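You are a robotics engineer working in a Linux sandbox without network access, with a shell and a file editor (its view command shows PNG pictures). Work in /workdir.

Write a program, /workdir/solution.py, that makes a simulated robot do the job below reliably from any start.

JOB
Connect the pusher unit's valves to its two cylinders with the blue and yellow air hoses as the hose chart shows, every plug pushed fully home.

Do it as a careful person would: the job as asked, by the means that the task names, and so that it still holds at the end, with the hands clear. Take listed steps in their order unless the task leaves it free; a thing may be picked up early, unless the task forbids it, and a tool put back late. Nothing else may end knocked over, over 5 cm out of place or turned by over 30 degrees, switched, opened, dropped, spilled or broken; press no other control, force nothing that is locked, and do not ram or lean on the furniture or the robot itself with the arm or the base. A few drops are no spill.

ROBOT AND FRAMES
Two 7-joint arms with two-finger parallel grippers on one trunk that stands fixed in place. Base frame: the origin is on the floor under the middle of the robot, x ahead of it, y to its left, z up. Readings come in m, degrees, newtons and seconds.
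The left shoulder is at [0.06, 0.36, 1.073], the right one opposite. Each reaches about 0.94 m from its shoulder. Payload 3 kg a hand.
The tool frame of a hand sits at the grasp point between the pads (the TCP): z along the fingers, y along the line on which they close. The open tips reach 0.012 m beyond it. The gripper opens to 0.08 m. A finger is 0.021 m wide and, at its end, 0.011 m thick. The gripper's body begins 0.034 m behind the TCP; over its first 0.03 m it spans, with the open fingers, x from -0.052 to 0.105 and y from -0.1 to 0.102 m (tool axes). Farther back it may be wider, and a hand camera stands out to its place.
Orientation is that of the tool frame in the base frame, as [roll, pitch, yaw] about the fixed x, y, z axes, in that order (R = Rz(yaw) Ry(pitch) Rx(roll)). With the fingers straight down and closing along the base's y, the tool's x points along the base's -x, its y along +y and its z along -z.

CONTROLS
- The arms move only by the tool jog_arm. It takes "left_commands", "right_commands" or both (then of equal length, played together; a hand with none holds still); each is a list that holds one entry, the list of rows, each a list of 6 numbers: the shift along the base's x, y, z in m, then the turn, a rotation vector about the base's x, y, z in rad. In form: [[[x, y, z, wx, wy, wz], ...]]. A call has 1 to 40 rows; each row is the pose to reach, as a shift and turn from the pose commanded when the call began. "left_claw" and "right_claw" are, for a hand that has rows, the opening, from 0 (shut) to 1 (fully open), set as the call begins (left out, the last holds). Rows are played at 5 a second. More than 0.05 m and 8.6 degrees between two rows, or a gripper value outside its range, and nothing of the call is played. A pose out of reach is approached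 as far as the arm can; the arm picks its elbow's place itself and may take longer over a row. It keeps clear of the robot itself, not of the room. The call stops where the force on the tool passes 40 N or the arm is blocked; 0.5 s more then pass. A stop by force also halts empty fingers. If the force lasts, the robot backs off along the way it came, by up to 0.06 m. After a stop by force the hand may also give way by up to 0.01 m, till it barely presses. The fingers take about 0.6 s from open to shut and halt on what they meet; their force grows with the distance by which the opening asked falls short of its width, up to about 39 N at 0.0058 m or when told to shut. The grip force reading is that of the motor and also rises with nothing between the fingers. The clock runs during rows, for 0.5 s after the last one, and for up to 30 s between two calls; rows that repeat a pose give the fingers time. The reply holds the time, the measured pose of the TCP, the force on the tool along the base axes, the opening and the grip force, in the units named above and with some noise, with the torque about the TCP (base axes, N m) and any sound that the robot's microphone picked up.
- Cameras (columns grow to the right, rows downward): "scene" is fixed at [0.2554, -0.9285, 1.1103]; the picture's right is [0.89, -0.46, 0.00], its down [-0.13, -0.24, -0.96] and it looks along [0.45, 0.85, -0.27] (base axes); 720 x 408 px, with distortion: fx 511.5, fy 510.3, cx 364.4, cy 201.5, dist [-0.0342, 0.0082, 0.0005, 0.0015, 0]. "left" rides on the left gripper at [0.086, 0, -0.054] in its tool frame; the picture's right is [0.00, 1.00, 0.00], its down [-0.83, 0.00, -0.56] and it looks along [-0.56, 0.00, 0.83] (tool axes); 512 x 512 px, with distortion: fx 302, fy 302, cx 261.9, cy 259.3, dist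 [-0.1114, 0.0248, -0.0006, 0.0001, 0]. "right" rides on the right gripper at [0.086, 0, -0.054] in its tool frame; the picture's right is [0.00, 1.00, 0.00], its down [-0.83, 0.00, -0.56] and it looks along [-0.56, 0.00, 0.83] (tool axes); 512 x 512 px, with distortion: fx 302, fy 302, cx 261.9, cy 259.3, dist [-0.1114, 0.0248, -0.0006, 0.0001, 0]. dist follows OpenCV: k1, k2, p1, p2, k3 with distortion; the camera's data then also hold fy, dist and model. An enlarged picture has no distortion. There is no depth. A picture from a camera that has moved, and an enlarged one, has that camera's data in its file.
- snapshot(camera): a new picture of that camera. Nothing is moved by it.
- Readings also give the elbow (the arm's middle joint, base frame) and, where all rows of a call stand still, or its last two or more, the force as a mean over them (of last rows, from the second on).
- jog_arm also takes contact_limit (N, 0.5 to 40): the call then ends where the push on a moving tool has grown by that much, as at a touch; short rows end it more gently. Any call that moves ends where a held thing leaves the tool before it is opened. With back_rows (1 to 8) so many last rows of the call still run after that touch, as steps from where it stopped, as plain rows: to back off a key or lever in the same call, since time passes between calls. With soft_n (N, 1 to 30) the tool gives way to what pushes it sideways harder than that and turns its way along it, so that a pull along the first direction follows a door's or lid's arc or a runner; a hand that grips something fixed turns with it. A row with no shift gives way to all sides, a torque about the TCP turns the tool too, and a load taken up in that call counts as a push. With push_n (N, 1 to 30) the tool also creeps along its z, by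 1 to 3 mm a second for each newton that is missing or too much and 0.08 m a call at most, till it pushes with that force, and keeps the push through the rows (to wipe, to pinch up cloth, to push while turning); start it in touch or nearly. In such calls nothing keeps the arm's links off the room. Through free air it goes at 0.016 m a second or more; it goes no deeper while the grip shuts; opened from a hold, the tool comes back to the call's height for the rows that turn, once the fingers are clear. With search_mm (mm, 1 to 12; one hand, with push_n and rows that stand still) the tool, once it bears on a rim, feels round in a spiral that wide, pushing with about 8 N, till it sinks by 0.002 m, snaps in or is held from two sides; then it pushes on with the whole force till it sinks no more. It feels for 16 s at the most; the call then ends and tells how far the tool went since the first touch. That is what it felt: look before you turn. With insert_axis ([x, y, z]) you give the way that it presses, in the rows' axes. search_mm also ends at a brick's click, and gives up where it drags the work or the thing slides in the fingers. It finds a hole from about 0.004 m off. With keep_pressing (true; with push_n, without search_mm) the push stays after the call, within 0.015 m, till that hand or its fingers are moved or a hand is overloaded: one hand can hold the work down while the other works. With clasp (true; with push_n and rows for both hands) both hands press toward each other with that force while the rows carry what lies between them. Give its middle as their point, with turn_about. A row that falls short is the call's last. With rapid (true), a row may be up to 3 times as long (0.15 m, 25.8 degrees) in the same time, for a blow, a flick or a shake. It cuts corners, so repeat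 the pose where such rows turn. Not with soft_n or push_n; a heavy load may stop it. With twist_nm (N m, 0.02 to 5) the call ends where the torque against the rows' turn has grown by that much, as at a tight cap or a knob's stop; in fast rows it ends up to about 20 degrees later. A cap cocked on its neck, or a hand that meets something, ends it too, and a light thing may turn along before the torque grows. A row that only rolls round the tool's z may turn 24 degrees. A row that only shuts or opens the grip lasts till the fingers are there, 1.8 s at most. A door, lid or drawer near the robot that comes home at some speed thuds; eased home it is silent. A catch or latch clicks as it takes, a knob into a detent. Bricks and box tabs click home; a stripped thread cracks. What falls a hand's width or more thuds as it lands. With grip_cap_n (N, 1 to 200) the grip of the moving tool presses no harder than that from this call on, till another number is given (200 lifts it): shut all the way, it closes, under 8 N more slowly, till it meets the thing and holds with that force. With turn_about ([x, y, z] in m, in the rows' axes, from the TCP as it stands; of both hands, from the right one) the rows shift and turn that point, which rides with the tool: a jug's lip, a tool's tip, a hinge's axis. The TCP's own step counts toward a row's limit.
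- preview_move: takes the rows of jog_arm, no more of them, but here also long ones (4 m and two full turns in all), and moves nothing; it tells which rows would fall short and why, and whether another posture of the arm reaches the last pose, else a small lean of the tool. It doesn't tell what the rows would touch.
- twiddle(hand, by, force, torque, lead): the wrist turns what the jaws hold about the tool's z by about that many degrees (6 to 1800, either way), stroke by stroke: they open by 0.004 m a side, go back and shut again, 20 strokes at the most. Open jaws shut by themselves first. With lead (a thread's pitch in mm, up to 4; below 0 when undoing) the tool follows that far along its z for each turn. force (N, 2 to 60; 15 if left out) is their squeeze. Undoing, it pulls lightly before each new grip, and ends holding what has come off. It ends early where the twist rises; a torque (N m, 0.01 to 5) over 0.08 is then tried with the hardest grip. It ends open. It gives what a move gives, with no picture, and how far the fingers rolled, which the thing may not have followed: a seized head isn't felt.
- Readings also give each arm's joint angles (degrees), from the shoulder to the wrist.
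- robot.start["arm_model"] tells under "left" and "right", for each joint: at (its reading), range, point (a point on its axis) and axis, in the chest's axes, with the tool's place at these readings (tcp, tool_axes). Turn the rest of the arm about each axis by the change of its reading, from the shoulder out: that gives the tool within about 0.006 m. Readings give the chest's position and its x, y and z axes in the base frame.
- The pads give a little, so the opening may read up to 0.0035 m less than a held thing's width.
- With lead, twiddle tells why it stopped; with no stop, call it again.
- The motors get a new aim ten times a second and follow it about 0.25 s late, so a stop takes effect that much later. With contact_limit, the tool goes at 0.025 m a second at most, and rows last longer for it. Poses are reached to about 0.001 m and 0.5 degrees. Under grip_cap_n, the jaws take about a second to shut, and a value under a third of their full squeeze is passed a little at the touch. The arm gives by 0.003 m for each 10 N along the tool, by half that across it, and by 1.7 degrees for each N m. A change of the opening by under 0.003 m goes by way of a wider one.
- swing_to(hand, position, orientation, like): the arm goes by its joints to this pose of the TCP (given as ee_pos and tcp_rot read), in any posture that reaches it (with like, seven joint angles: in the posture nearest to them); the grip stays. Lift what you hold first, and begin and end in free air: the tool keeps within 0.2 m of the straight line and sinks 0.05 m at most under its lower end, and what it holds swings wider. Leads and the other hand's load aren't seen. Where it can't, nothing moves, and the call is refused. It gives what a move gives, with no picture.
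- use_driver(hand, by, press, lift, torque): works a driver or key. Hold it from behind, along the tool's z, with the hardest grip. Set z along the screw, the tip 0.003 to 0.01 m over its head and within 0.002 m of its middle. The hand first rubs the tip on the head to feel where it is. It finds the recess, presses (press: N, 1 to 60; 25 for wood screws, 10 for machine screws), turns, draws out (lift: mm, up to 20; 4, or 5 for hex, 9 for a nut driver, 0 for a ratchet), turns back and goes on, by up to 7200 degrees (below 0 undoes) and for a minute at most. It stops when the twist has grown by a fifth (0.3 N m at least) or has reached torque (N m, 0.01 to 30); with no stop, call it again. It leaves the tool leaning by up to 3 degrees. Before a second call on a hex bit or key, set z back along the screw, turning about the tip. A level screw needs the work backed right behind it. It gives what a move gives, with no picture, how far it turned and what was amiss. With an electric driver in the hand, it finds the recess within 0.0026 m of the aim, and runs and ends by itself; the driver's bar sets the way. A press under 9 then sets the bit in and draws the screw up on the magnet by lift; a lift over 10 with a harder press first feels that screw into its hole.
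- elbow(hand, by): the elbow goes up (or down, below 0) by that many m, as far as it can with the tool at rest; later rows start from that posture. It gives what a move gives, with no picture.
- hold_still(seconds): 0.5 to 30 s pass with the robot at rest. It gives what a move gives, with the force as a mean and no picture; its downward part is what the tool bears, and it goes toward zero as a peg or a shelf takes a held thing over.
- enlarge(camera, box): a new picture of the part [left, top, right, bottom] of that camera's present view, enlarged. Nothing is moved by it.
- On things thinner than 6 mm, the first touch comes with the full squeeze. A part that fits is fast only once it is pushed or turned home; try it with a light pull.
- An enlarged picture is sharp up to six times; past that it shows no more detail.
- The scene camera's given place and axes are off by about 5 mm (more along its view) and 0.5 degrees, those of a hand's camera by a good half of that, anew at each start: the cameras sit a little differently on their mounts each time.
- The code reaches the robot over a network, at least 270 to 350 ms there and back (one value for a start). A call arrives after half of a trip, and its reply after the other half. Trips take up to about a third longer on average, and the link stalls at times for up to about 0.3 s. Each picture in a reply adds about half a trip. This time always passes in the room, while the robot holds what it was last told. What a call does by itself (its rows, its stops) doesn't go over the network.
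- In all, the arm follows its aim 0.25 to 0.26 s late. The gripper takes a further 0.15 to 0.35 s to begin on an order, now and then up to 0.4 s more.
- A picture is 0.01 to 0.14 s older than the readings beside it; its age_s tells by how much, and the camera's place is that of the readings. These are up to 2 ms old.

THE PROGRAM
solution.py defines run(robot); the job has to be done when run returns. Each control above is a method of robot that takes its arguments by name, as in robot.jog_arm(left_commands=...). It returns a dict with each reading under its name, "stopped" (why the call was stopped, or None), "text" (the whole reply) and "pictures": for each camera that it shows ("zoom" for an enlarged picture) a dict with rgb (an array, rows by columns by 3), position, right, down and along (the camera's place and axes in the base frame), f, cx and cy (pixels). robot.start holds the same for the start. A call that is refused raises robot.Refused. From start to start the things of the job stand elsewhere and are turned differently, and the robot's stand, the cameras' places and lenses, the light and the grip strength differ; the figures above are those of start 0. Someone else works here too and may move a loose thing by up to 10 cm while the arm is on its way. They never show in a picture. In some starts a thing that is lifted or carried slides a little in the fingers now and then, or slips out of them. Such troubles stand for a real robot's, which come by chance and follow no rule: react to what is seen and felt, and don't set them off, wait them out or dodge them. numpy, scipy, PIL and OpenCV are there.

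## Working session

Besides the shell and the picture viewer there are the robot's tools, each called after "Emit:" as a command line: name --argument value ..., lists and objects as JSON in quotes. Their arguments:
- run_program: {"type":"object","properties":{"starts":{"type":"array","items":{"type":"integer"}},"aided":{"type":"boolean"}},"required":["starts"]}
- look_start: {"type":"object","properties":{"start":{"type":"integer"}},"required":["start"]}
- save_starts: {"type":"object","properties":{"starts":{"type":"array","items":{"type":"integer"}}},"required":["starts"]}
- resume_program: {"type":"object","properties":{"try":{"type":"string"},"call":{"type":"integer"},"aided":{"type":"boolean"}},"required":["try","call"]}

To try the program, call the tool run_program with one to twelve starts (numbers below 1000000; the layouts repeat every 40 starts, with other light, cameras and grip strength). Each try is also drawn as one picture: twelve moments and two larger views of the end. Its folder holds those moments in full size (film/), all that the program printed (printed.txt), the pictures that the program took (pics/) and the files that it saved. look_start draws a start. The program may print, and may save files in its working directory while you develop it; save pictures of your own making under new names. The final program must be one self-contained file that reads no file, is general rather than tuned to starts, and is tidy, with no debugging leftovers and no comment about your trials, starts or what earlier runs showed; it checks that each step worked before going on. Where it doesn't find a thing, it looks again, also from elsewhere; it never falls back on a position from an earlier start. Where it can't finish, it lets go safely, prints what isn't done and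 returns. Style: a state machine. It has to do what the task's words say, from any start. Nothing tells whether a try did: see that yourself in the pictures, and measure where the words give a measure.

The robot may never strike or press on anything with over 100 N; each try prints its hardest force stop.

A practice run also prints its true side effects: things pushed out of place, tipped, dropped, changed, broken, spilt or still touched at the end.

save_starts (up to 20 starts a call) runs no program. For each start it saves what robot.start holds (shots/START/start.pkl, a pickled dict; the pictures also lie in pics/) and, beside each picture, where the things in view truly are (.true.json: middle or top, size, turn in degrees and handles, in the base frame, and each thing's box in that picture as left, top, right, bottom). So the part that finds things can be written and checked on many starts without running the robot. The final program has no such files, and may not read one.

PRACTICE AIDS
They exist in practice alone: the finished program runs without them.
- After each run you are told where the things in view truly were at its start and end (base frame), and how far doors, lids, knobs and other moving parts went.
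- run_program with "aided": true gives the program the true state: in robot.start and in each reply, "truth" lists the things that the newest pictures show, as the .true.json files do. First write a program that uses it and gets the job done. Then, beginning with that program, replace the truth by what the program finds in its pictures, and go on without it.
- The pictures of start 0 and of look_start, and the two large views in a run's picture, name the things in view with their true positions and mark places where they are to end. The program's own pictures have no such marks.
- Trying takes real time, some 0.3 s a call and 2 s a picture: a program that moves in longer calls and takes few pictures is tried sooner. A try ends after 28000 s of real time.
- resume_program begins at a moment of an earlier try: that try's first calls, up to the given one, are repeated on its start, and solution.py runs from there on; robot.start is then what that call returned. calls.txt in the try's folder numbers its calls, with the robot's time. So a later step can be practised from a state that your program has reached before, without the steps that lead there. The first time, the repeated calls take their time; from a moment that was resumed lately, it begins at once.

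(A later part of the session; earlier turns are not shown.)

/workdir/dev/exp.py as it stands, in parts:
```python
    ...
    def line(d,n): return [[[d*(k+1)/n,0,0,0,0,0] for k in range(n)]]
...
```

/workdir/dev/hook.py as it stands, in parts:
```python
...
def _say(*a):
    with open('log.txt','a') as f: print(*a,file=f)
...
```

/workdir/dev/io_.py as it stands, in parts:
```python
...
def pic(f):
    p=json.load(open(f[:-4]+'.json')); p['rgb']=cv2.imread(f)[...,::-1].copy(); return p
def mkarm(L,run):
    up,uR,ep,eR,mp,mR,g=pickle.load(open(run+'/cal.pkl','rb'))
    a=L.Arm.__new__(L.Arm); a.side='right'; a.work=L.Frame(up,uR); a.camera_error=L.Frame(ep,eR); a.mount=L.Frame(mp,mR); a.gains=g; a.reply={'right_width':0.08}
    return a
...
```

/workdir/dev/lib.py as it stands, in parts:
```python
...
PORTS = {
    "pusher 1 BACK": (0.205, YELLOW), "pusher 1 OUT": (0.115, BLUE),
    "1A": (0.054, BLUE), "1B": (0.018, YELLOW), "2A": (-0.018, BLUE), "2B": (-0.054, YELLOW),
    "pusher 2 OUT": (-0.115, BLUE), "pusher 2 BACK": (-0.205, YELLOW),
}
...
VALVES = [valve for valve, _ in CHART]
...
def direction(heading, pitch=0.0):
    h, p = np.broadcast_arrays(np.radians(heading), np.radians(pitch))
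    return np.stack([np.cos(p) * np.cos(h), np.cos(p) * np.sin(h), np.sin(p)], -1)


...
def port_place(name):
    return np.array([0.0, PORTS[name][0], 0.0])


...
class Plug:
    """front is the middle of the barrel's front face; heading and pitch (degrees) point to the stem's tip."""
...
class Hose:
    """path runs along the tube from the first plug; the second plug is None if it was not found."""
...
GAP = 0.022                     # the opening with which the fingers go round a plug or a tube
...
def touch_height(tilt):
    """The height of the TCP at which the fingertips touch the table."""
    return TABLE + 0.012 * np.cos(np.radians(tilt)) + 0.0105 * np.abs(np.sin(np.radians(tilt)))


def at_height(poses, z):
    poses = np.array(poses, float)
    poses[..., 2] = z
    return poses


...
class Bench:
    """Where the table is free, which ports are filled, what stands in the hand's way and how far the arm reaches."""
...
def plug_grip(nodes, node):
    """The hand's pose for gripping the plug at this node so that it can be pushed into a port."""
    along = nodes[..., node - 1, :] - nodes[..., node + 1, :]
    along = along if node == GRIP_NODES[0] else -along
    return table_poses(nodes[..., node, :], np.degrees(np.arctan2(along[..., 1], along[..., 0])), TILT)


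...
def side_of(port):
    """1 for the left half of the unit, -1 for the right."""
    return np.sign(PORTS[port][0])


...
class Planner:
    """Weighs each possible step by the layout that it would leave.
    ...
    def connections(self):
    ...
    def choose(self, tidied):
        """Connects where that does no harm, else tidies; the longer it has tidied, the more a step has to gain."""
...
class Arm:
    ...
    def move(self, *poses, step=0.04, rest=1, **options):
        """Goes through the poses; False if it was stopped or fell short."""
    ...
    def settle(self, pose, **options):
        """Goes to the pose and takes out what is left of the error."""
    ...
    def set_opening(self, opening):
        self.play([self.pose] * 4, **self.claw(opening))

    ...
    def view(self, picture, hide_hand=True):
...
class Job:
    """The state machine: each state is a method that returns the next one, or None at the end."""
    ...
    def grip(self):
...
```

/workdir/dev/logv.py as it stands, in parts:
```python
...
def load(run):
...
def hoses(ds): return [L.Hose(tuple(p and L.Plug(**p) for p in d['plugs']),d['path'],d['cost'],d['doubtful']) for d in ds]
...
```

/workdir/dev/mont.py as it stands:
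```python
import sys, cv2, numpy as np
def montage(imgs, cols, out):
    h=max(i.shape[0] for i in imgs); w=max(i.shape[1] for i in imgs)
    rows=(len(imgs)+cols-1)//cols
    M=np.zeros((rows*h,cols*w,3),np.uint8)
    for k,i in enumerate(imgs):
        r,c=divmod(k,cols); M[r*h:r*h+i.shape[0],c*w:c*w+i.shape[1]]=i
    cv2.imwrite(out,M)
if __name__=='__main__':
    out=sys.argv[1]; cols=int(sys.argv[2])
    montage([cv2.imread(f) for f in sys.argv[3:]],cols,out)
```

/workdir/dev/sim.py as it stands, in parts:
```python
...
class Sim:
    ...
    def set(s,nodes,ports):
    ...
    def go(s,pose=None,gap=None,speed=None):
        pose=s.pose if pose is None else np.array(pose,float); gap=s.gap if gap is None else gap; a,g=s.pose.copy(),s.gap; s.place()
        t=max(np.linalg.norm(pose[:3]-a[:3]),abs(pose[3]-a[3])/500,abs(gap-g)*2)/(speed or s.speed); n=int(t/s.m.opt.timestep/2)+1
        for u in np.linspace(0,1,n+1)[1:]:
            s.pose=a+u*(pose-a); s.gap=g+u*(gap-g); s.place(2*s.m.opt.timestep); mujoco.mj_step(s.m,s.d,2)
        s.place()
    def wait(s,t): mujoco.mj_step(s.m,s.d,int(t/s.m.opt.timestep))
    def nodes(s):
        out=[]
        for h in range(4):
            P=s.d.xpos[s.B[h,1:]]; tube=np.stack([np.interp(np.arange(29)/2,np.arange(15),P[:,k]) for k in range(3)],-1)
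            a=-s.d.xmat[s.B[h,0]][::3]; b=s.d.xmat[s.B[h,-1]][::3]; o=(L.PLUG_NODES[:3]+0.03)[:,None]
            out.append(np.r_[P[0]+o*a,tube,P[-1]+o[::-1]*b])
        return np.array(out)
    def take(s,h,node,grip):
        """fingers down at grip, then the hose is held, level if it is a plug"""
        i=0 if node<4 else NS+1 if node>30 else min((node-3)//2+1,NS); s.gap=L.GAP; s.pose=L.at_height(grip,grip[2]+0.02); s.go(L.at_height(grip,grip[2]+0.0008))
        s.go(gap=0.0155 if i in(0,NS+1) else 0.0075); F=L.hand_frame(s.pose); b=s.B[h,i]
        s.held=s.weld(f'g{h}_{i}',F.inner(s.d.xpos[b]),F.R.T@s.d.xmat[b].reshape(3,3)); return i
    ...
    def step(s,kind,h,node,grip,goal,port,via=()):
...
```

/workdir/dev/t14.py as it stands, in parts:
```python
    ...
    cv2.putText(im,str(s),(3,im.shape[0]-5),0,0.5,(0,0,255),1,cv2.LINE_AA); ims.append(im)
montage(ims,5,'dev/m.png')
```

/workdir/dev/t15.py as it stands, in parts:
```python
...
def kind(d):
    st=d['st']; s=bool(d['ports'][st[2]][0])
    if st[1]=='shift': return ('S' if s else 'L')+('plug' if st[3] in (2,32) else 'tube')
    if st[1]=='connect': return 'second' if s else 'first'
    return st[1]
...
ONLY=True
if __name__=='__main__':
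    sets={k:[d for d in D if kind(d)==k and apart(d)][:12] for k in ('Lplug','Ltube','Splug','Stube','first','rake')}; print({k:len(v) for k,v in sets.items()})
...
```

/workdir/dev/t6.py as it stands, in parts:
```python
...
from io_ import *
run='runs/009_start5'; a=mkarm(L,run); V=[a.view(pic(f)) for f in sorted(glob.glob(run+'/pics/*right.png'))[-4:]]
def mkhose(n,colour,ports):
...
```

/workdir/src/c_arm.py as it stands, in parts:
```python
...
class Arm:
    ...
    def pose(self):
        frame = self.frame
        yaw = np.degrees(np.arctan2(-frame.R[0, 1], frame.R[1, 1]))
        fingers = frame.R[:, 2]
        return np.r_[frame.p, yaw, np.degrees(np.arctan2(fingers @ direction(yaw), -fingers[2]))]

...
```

```bash
cd /workdir && export OMP_NUM_THREADS=1; cat > dev/reh.py <<'E'
# usage: reh.py NAME first last : rehearses the planner on made-up layouts; reh.py NAME show K [first last]
import os; os.environ['OMP_NUM_THREADS']='1'; os.environ['OPENBLAS_NUM_THREADS']='1'
from sim import *
import cv2,glob; cv2.setNumThreads(1)
from io_ import *
_V=[]
def views():
    if not _V:
        run='runs/009_start5'; a=mkarm(L,run); _V.extend(a.view(pic(f)) for f in sorted(glob.glob(run+'/pics/*right.png'))[-4:])
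    return _V
_B={}
def bench(uy,filled):
    k=(uy,frozenset(filled))
    if k not in _B: _B.clear(); _B[k]=L.Bench(views(),np.array([0.06-0.7955,-0.36-uy,0.2975]),set(filled))
    return _B[k]
def start(seed):
    rng=np.random.default_rng(seed); S=Sim(lam=rng.uniform(0.085,0.105),plug=rng.uniform(3.5,6),mu=rng.uniform(0.3,0.45)); uy=rng.choice([-0.18,-0.13])
    while True:
        N=[]; order=rng.permutation(4)
        for h in range(4):
            while True:
                hd=np.radians(rng.choice([4,22])*rng.uniform(-1,1)*1.2); bend=rng.choice([0.05,0.05,0.9])*rng.uniform(-1,1)
                a=hd+bend*np.clip(np.linspace(-1.2,1.2,34),-1,1)/2; n=np.r_[[[0,0]],np.cumsum(L.LINK*np.c_[np.sin(a),np.cos(a)],0)]
                n+=[rng.uniform(-0.22,-0.04),rng.uniform(-0.12,0.14)]-n.mean(0)
                if -0.228<n[:,0].min() and n[:,0].max()<-0.012 and all(np.linalg.norm(n[[2,-3]][:,None]-m[:,:2],axis=-1).min()>0.011 and np.linalg.norm(m[[2,-3]][:,None,:2]-n,axis=-1).min()>0.011
                    and (np.linalg.norm(n[:,None]-m[:,:2],axis=-1).min(1)<0.012).sum()<12 for m in N): break
            N.append(np.c_[n,np.full(35,T+0.008+0.007*order[h])])
        S.set(N,[(None,None)]*4); S.wait(0.8); n=S.nodes()
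        if n[...,0].min()>-0.235: return S,uy,rng
def perceive(S,rng):
    N=S.nodes(); H=[]; ix=[]
    for k,n in enumerate(N):
        n=n+rng.normal(0,[0.0003,0.0003,0.0005]); ports=S.ports[k]; c=k//2; seen=(n[:,2]>T-0.004)&(n[:,0]>-0.32)
        def plug(q,port,ok):
            if port: return L.Plug(c,L.port_place(port),0.,port=port)
            if not ok: return None
            d=q[0]-q[3]; h=np.degrees(np.arctan2(d[1],d[0])); p=np.degrees(np.arcsin(d[2]/np.linalg.norm(d))); return L.Plug(c,q[2]+0.018*L.direction(h,p),h,p)
        P=[plug(n,ports[0],seen[:4].all() and n[2,0]>-0.275),plug(n[::-1],ports[1],seen[-4:].all() and n[-3,0]>-0.275)]; flip=False
        if (ports[1] and not ports[0]) or P[0] is None: n=n[::-1]; P=P[::-1]; seen=seen[::-1]; flip=True
        if P[0] is None: continue
        path=np.stack([np.interp(np.arange(3,31.1,0.5),np.arange(35),n[:,j]) for j in range(3)],-1)
        if P[1] is None:
            m=np.flatnonzero(~seen); path=path[:max(2*((m[0] if len(m) else 35)-3),4)]
        H.append(L.Hose(tuple(P),path,0)); ix.append((k,flip))
    for h in H:
        h.burdens=[]
        for o in H:
            if o is h: continue
            ln=[np.stack([np.interp(np.arange(0,34,0.125),np.arange(35),ax) for ax in e.nodes().T],-1) for e in (h,o)]
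            g,ne=L.cKDTree(ln[1][:,:2]).query(ln[0][:,:2])
            for i in np.flatnonzero((g<0.003)&(g<=L.minimum_filter1d(g,41))): h.burdens.append((i/8,o,0.5+0.5*np.tanh((ln[1][ne[i],2]-ln[0][i,2])/0.004+rng.normal(0,0.4))))
    return H,ix
def code(st):
    s=bool(st.hose.ports[0])
    if st.kind=='connect': return ('2' if s else '1' if st.port in L.VALVES else 'C')+('(%.0f)'%-st.worth if st.worth<-2.5 else '')
    if st.kind=='shift': return 'tpTP'[(st.node in (2,32))+2*s]
    return st.kind[0]
def rehearse(seed,most=50):
    S,uy,rng=start(seed); log=''; rec=[]; G=L.Progress() if hasattr(L,'Progress') else None; tid=0; end='slow'; cpu=0; prng=np.random.default_rng(0); backs=[]
    for it in range(most):
        filled=[p for h in S.ports for p in h if p]; N=S.nodes()
        if len(filled)==8: end='ok'; break
        if (N[:,:,2].max(1)<T-0.01).any(): end='FELL'; break
        H,ix=perceive(S,rng); t=time.process_time(); P=L.Planner(bench(uy,filled),H,backs,prng); st=P.choose(G if G else tid); cpu+=time.process_time()-t
        rec.append((N,[list(p) for p in S.ports],st and (code(st),st.grip,st.goal if st.goal is not None else L.port_place(st.port),st.worth,P.troubles_now.sum())))
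        if st is None: log+='!'; continue
        tid=0 if st.kind=='connect' else tid+1; log+=code(st); k,flip=ix[[i for i,h in enumerate(H) if h is st.hose][0]]
        S.step(st.kind,k,34-st.node if flip else st.node,st.grip,st.goal,st.port,getattr(st,'via',()))
    rec.append((S.nodes(),S.ports,None))
    return dict(seed=seed,end=end,n=it,log=log,rec=rec,cpu=cpu,uy=uy)
def sketch(r,i,sc=400):
    N,ports,st=r; im=np.full((int(0.33*sc),int(0.86*sc),3),235,np.uint8); px=lambda p:(int((0.42-p[1])*sc),int((0.02-p[0])*sc))
    cv2.rectangle(im,px((0.03,0.29)),px((0,-0.29)),(90,90,90),-1); cv2.line(im,px((-0.254,.45)),px((-0.254,-.45)),(0,0,0))
    segs=sorted(((n[j,2]+n[j+1,2],k,j) for k,n in enumerate(N) for j in range(34)))
    for _,k,j in segs: cv2.line(im,px(N[k,j]),px(N[k,j+1]),[(200,90,0),(255,170,60),(0,170,220),(0,120,170)][k],5 if j in(1,2,31,32) else 2)
    if st:
        cv2.arrowedLine(im,px(st[1]),px(st[2]),(0,0,255),1,tipLength=0.1); cv2.putText(im,f'{i} {st[0]} w{st[3]:.1f} T{st[4]:.1f}',(3,im.shape[0]-4),0,0.4,(0,0,0))
    return im
def job(a):
    r=rehearse(a[1]); pickle.dump(r,open(f'/tmp/reh/{a[0]}_{a[1]}.pkl','wb')); return r['seed'],r['end'],r['n'],r['log'],r['cpu']
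if __name__=='__main__':
    os.makedirs('/tmp/reh',exist_ok=True); name=sys.argv[1]
    if sys.argv[2]=='show':
        ims=[]
        for spec in sys.argv[3:]:
            k,a,b=(list(map(int,spec.split(':')))+[0,99])[:3] if ':' in spec else (int(spec),0,99)
            r=pickle.load(open(f'/tmp/reh/{name}_{k}.pkl','rb')); ims+=[sketch(e,i) for i,e in enumerate(r['rec']) if a<=i<=b]
            while len(ims)%5: ims.append(ims[-1]*0)
        montage(ims,5,'dev/m.png')
    else:
        import multiprocessing as mp; t=time.time(); R=[]
        with mp.Pool(2) as p:
            for r in p.imap(job,[(name,s) for s in range(int(sys.argv[2]),int(sys.argv[3]))]):
                R.append(r)
                if r[1]!='ok' or r[2]>int(os.environ.get('LONG',0)): print(*r[:4],flush=True)
        n=np.array([r[2] for r in R if r[1]=='ok']); print(name,'ok',len(n),'of',len(R),'fell',sum(r[1]=='FELL' for r in R),'steps 50/90/max',np.percentile(n,[50,90,100]),'mean %.1f'%n.mean(),'plan cpu/step %.1f'%(sum(r[4] for r in R)/sum(r[2] for r in R)),'t %.0f'%(time.time()-t))
E
cp dev/lib.py dev/lib_016.py; cp -r src src_016; timeout 570 python3 dev/reh.py base 0 12
```

```text
0 ok 26 rrpt1(3)P2C(5)rt1TTTTTTTTT12T2P2
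1 ok 15 rpp1r1t2t122r12
2 ok 14 rptpp11T212122
3 ok 16 rptppt1p1r212122
4 ok 48 rppp1(6)p2C(7)pC(5)PPtTTtTTpT2(4)TTTTTTTTTTTTTTTTTTTTTT2(3)rt12
5 ok 13 prr1t12112r22
6 ok 17 rppC(5)pr2pC(3)2ttt1122
7 ok 39 prtr1T212C(4)rC(5)PTTTTTTTTTTT2TTTTTTTTTTTTT2
8 ok 13 prpp1P1212212
9 ok 13 rtppC(6)t1121222
```

```bash
cd /workdir && pkill -f reh.py; python3 dev/reh.py base show 0:0:9 4:0:9 7:0:9 6:0:4 9:0:4
```

```text
(no output)
```

View /workdir/dev/m.png

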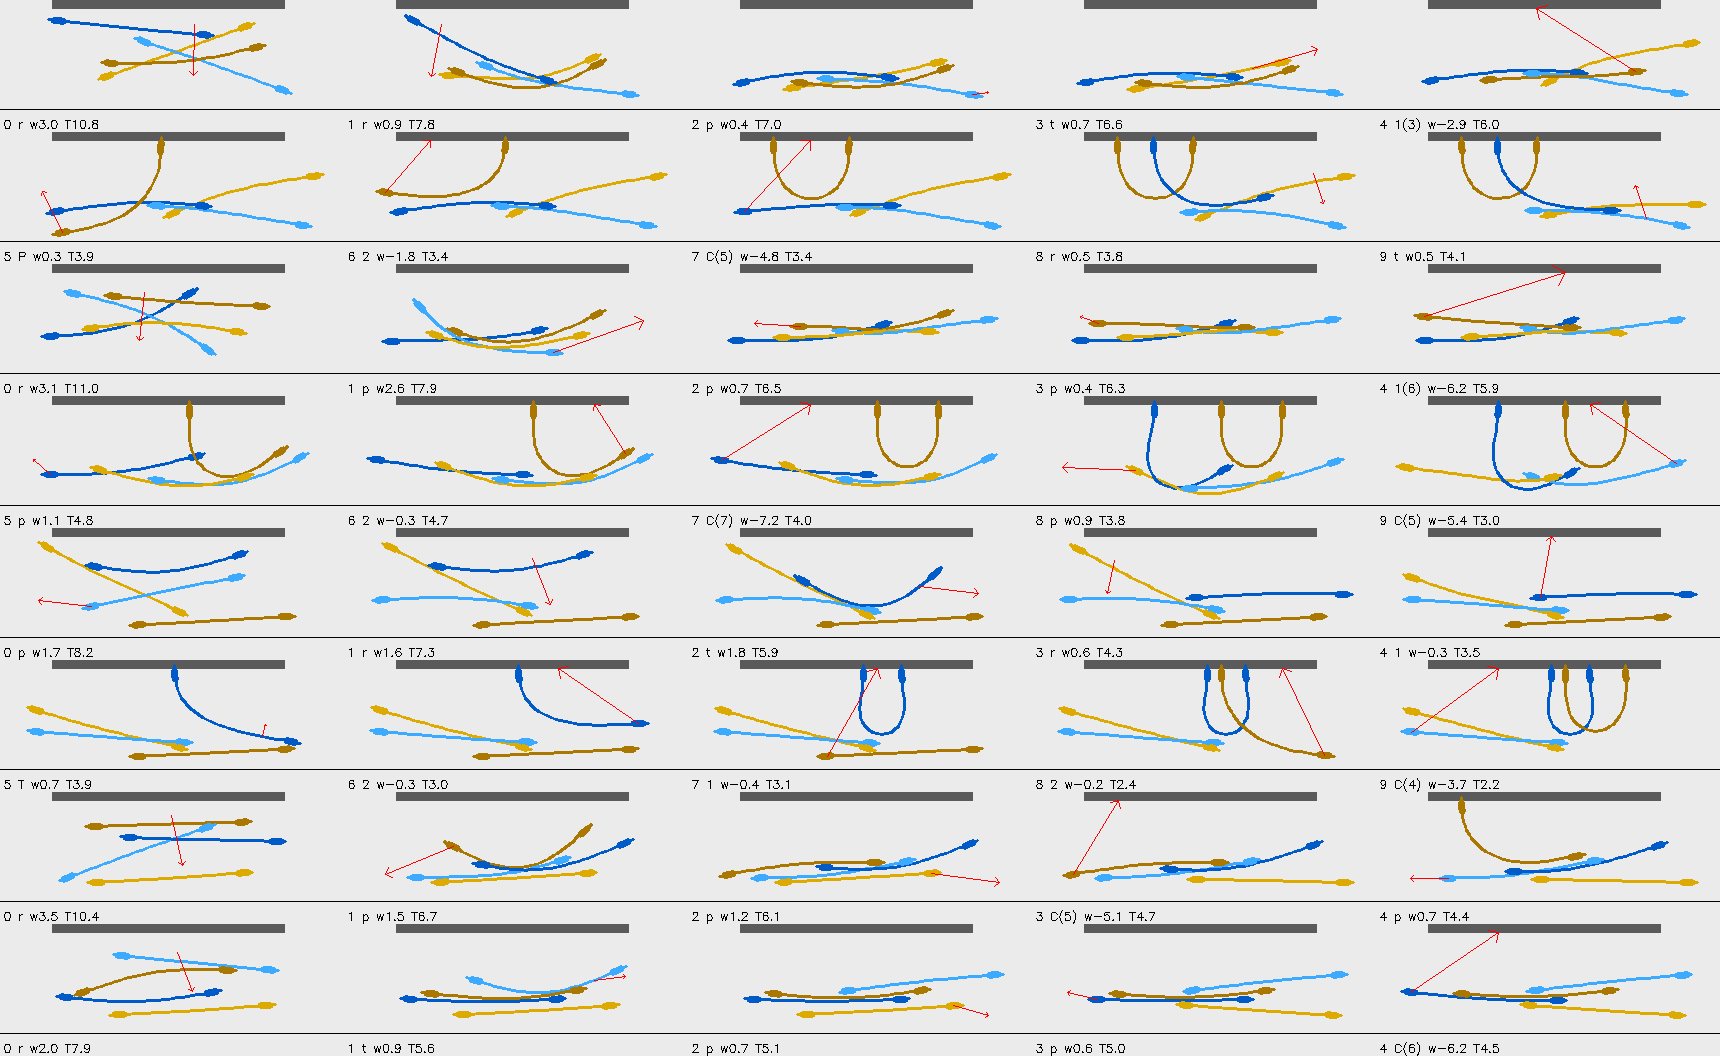

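```bash
cd /workdir && export OMP_NUM_THREADS=1; cat > /tmp/a.py <<'E'
import sys; sys.path.insert(0,'/workdir/dev')
from sim import *
np.set_printoptions(precision=0,suppress=True,linewidth=200)
def line(x,y0,y1): return np.c_[np.full(35,x),np.linspace(y0,y1,35),np.full(35,T+0.007)]
for kw in (dict(lam=0.085,plug=6,mu=0.35),dict(lam=0.095,plug=4.5,mu=0.35),dict(lam=0.11,plug=3.5,mu=0.35)):
  for tilt in (20,0,-20):
    S=Sim(**kw); S.set([line(-0.15,0.3,-0.115)]+[line(0.3+0.03*i,0,0.415) for i in range(3)],[(None,None)]*4); S.wait(0.1)
    g=L.plug_grip(S.nodes()[0,:,:2],2); S.take(0,2,g); S.go([g[0],g[1]-0.05,0.36,90,tilt]); S.wait(2.5); n=S.nodes()[0]
    print(kw,tilt,1000*(n[-1]-S.pose[:3]),'end pitch',np.degrees(np.arcsin((n[-1]-n[-4])[2]/0.0364)))
E
python3 /tmp/a.py; grep -n "set_down\|take_back" runs/016_start29/log.txt | head -3; cat dev/probe.py | head -40; cat dev/ed.py
```

```text
{'lam': 0.085, 'plug': 6, 'mu': 0.35} 20 [  -0.   30. -367.] end pitch -73.45922128396806
{'lam': 0.085, 'plug': 6, 'mu': 0.35} 0 [  -0.   -5. -361.] end pitch -78.8979443352285
{'lam': 0.085, 'plug': 6, 'mu': 0.35} -20 [  -0.  -49. -350.] end pitch -86.69580486040331
{'lam': 0.095, 'plug': 4.5, 'mu': 0.35} 20 [   0.  -23. -371.] end pitch -82.92096999361718
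{'lam': 0.095, 'plug': 4.5, 'mu': 0.35} 0 [  -0.  -84. -358.] end pitch -86.87218409380372
{'lam': 0.095, 'plug': 4.5, 'mu': 0.35} -20 [  -0. -142. -331.] end pitch -78.21967363117678
{'lam': 0.11, 'plug': 3.5, 'mu': 0.35} 20 [   0. -113. -361.] end pitch -82.56040331640092
{'lam': 0.11, 'plug': 3.5, 'mu': 0.35} 0 [  -0. -164. -333.] end pitch -76.21316962880071
{'lam': 0.11, 'plug': 3.5, 'mu': 0.35} -20 [   0. -195. -303.] end pitch -72.50701616380299
68:set_down (call 46)
96:set_down (call 64)
125:set_down (call 83)

def run(robot):
    left=Arm(robot,'left'); arm=Arm(robot,'right')
    left.move(Frame(np.array([0.35,0.5,1.12]),hand_axes(0.)))
    first=True
    for x,y in [(0.58,-0.48),(0.68,-0.48),(0.58,-0.25),(0.68,-0.25),(0.58,-0.05),(0.68,-0.05),(0.58,0.15),(0.68,0.15)]:
        arm.move(Frame(np.array([x,y,0.88]),hand_axes(0.,20.)))
        for tilt in (20.,0.):
          for sign in (-1,1):
            yaws=sign*np.arange(30,271,10.)
            rows=[Frame(np.array([x,y,0.80]),hand_axes(w,tilt)) for w in yaws]
            try:
                r=robot.preview_move(right_commands=arm.offsets(rows))
            except robot.Refused as e:
                print('refused',e); continue
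            if first: print({k:v for k,v in r.items() if k!='pictures'}); first=False
            print(x,y,tilt,sign,r['text'][:150].replace('\n',' | '))
def sub(f,*pairs):
    s=open(f).read()
    for a,b in pairs:
        assert s.count(a)==1,(f,a,s.count(a)); s=s.replace(a,b)
    open(f,'w').write(s)
def between(f,a,b,new):
    s=open(f).read(); i=s.index(a); j=s.index(b,i) if b else len(s); open(f,'w').write(s[:i]+new+s[j:])
```

```bash
cd /workdir && cat > dev/probe2.py <<'E'

def _carry(self):
    arm=self.arm; p=arm.pose
    arm.move(at_height(p,0.25),step=0.02,rest=0); self.robot.snapshot(camera='scene')
    arm.move(at_height(p,0.31),step=0.01,rest=0); self.robot.snapshot(camera='scene')
    arm.move(at_height(p,0.37),step=0.006,rest=0)
    arm.move([-0.12,-0.05,0.37,-28,20],step=0.012)
    for k in range(4): self.robot.snapshot(camera='scene'); _say('snap',arm.pose)
    arm.move([-0.12,-0.05,0.37,-28,-20],step=0.012,rest=10)
    for k in range(3): self.robot.snapshot(camera='scene')
    import pickle; pickle.dump((arm.work.p,arm.work.R),open('work.pkl','wb'))
    y=PORTS[self.step.port][0]; s=side_of(self.step.port)
    arm.move([-0.17,y+s*0.2,0.37,-90*s,-20],step=0.012,rest=10)
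    u=np.linspace(0,np.pi/2,12)
    arm.move(*[[-0.17,y+s*(0.2-0.2*np.sin(a)),0.05+0.32*np.cos(a),-90*s,-20+40*a/np.pi*2] for a in u],step=0.02)
    self.robot.snapshot(camera='scene')
    self.steps=100
    return _c0(self)
_c0=Job.carry; _carry.__name__='carry'; Job.carry=_carry
def _choose(self,t):
    return max([c for c in self.connections() if c.port in VALVES],key=lambda c:-c.grip[0]-len(c.hose.burdens))
Planner.choose=_choose
E
cat dev/lib.py dev/hook.py dev/probe2.py > solution.py
```

```text
(no output)
```

Emit:
run_program --starts '[7]'

```text
start 7: the program ran to its end; ended at 135 s after 64 calls; force stops 0; side effects: none; picture: runs/017_start7/film.png
truly, at the start (base frame, m): blue air hose middle [0.573, -0.072, 0.743]; blue hose plug middle [0.568, 0.12, 0.747], turned -178.0 degrees; blue hose plug middle [0.579, -0.264, 0.747], turned 2.0 degrees; yellow air hose middle [0.631, -0.117, 0.743]; yellow hose plug middle [0.623, 0.075, 0.747], turned -177.0 degrees; yellow hose plug middle [0.641, -0.309, 0.747], turned 3.0 degrees; blue air hose middle [0.66, -0.184, 0.743]; blue hose plug middle [0.657, 0.007, 0.747], turned -179.0 degrees; blue hose plug middle [0.665, -0.376, 0.747], turned 1.0 degrees; yellow air hose middle [0.753, -0.103, 0.743]; yellow hose plug middle [0.746, 0.089, 0.747], turned -177.0 degrees; yellow hose plug middle [0.763, -0.295, 0.747], turned 3.0 degrees; guide pillar middle [0.7, 0.275, 0.784], turned 0.0 degrees; guide pillar middle [0.75, 0.275, 0.784], turned 0.0 degrees; guide pillar middle [0.8, 0.275, 0.784], turned 0.0 degrees; cavity insert middle [0.62, 0.365, 0.752], turned 6.0 degrees
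truly, at the end (base frame, m): blue air hose middle [0.668, 0.038, 0.751]; blue hose plug middle [0.787, -0.076, 0.776], turned 88.0 degrees; yellow air hose middle [0.631, -0.117, 0.743]; yellow hose plug middle [0.623, 0.075, 0.747], turned -177.0 degrees; yellow hose plug middle [0.641, -0.309, 0.747], turned 3.0 degrees; blue air hose middle [0.666, -0.185, 0.744]; blue hose plug middle [0.676, 0.006, 0.748], turned -180.0 degrees; blue hose plug middle [0.68, -0.376, 0.747], turned 5.0 degrees; yellow air hose middle [0.753, -0.103, 0.743]; yellow hose plug middle [0.746, 0.089, 0.747], turned -177.0 degrees; yellow hose plug middle [0.763, -0.295, 0.747], turned 3.0 degrees; bronze filter middle [0.705, -0.57, 0.757], turned 0.0 degrees; bronze filter middle [0.755, -0.57, 0.757], turned 0.0 degrees; bronze filter middle [0.805, -0.57, 0.757], turned 0.0 degrees
Not done: the hose from 1A to pusher 1 OUT.
Not done: the hose from 1B to pusher 1 BACK.
Not done: the hose from 2A to pusher 2 OUT.
Not done: the hose from 2B to pusher 2 BACK.
 1A | real 191
```

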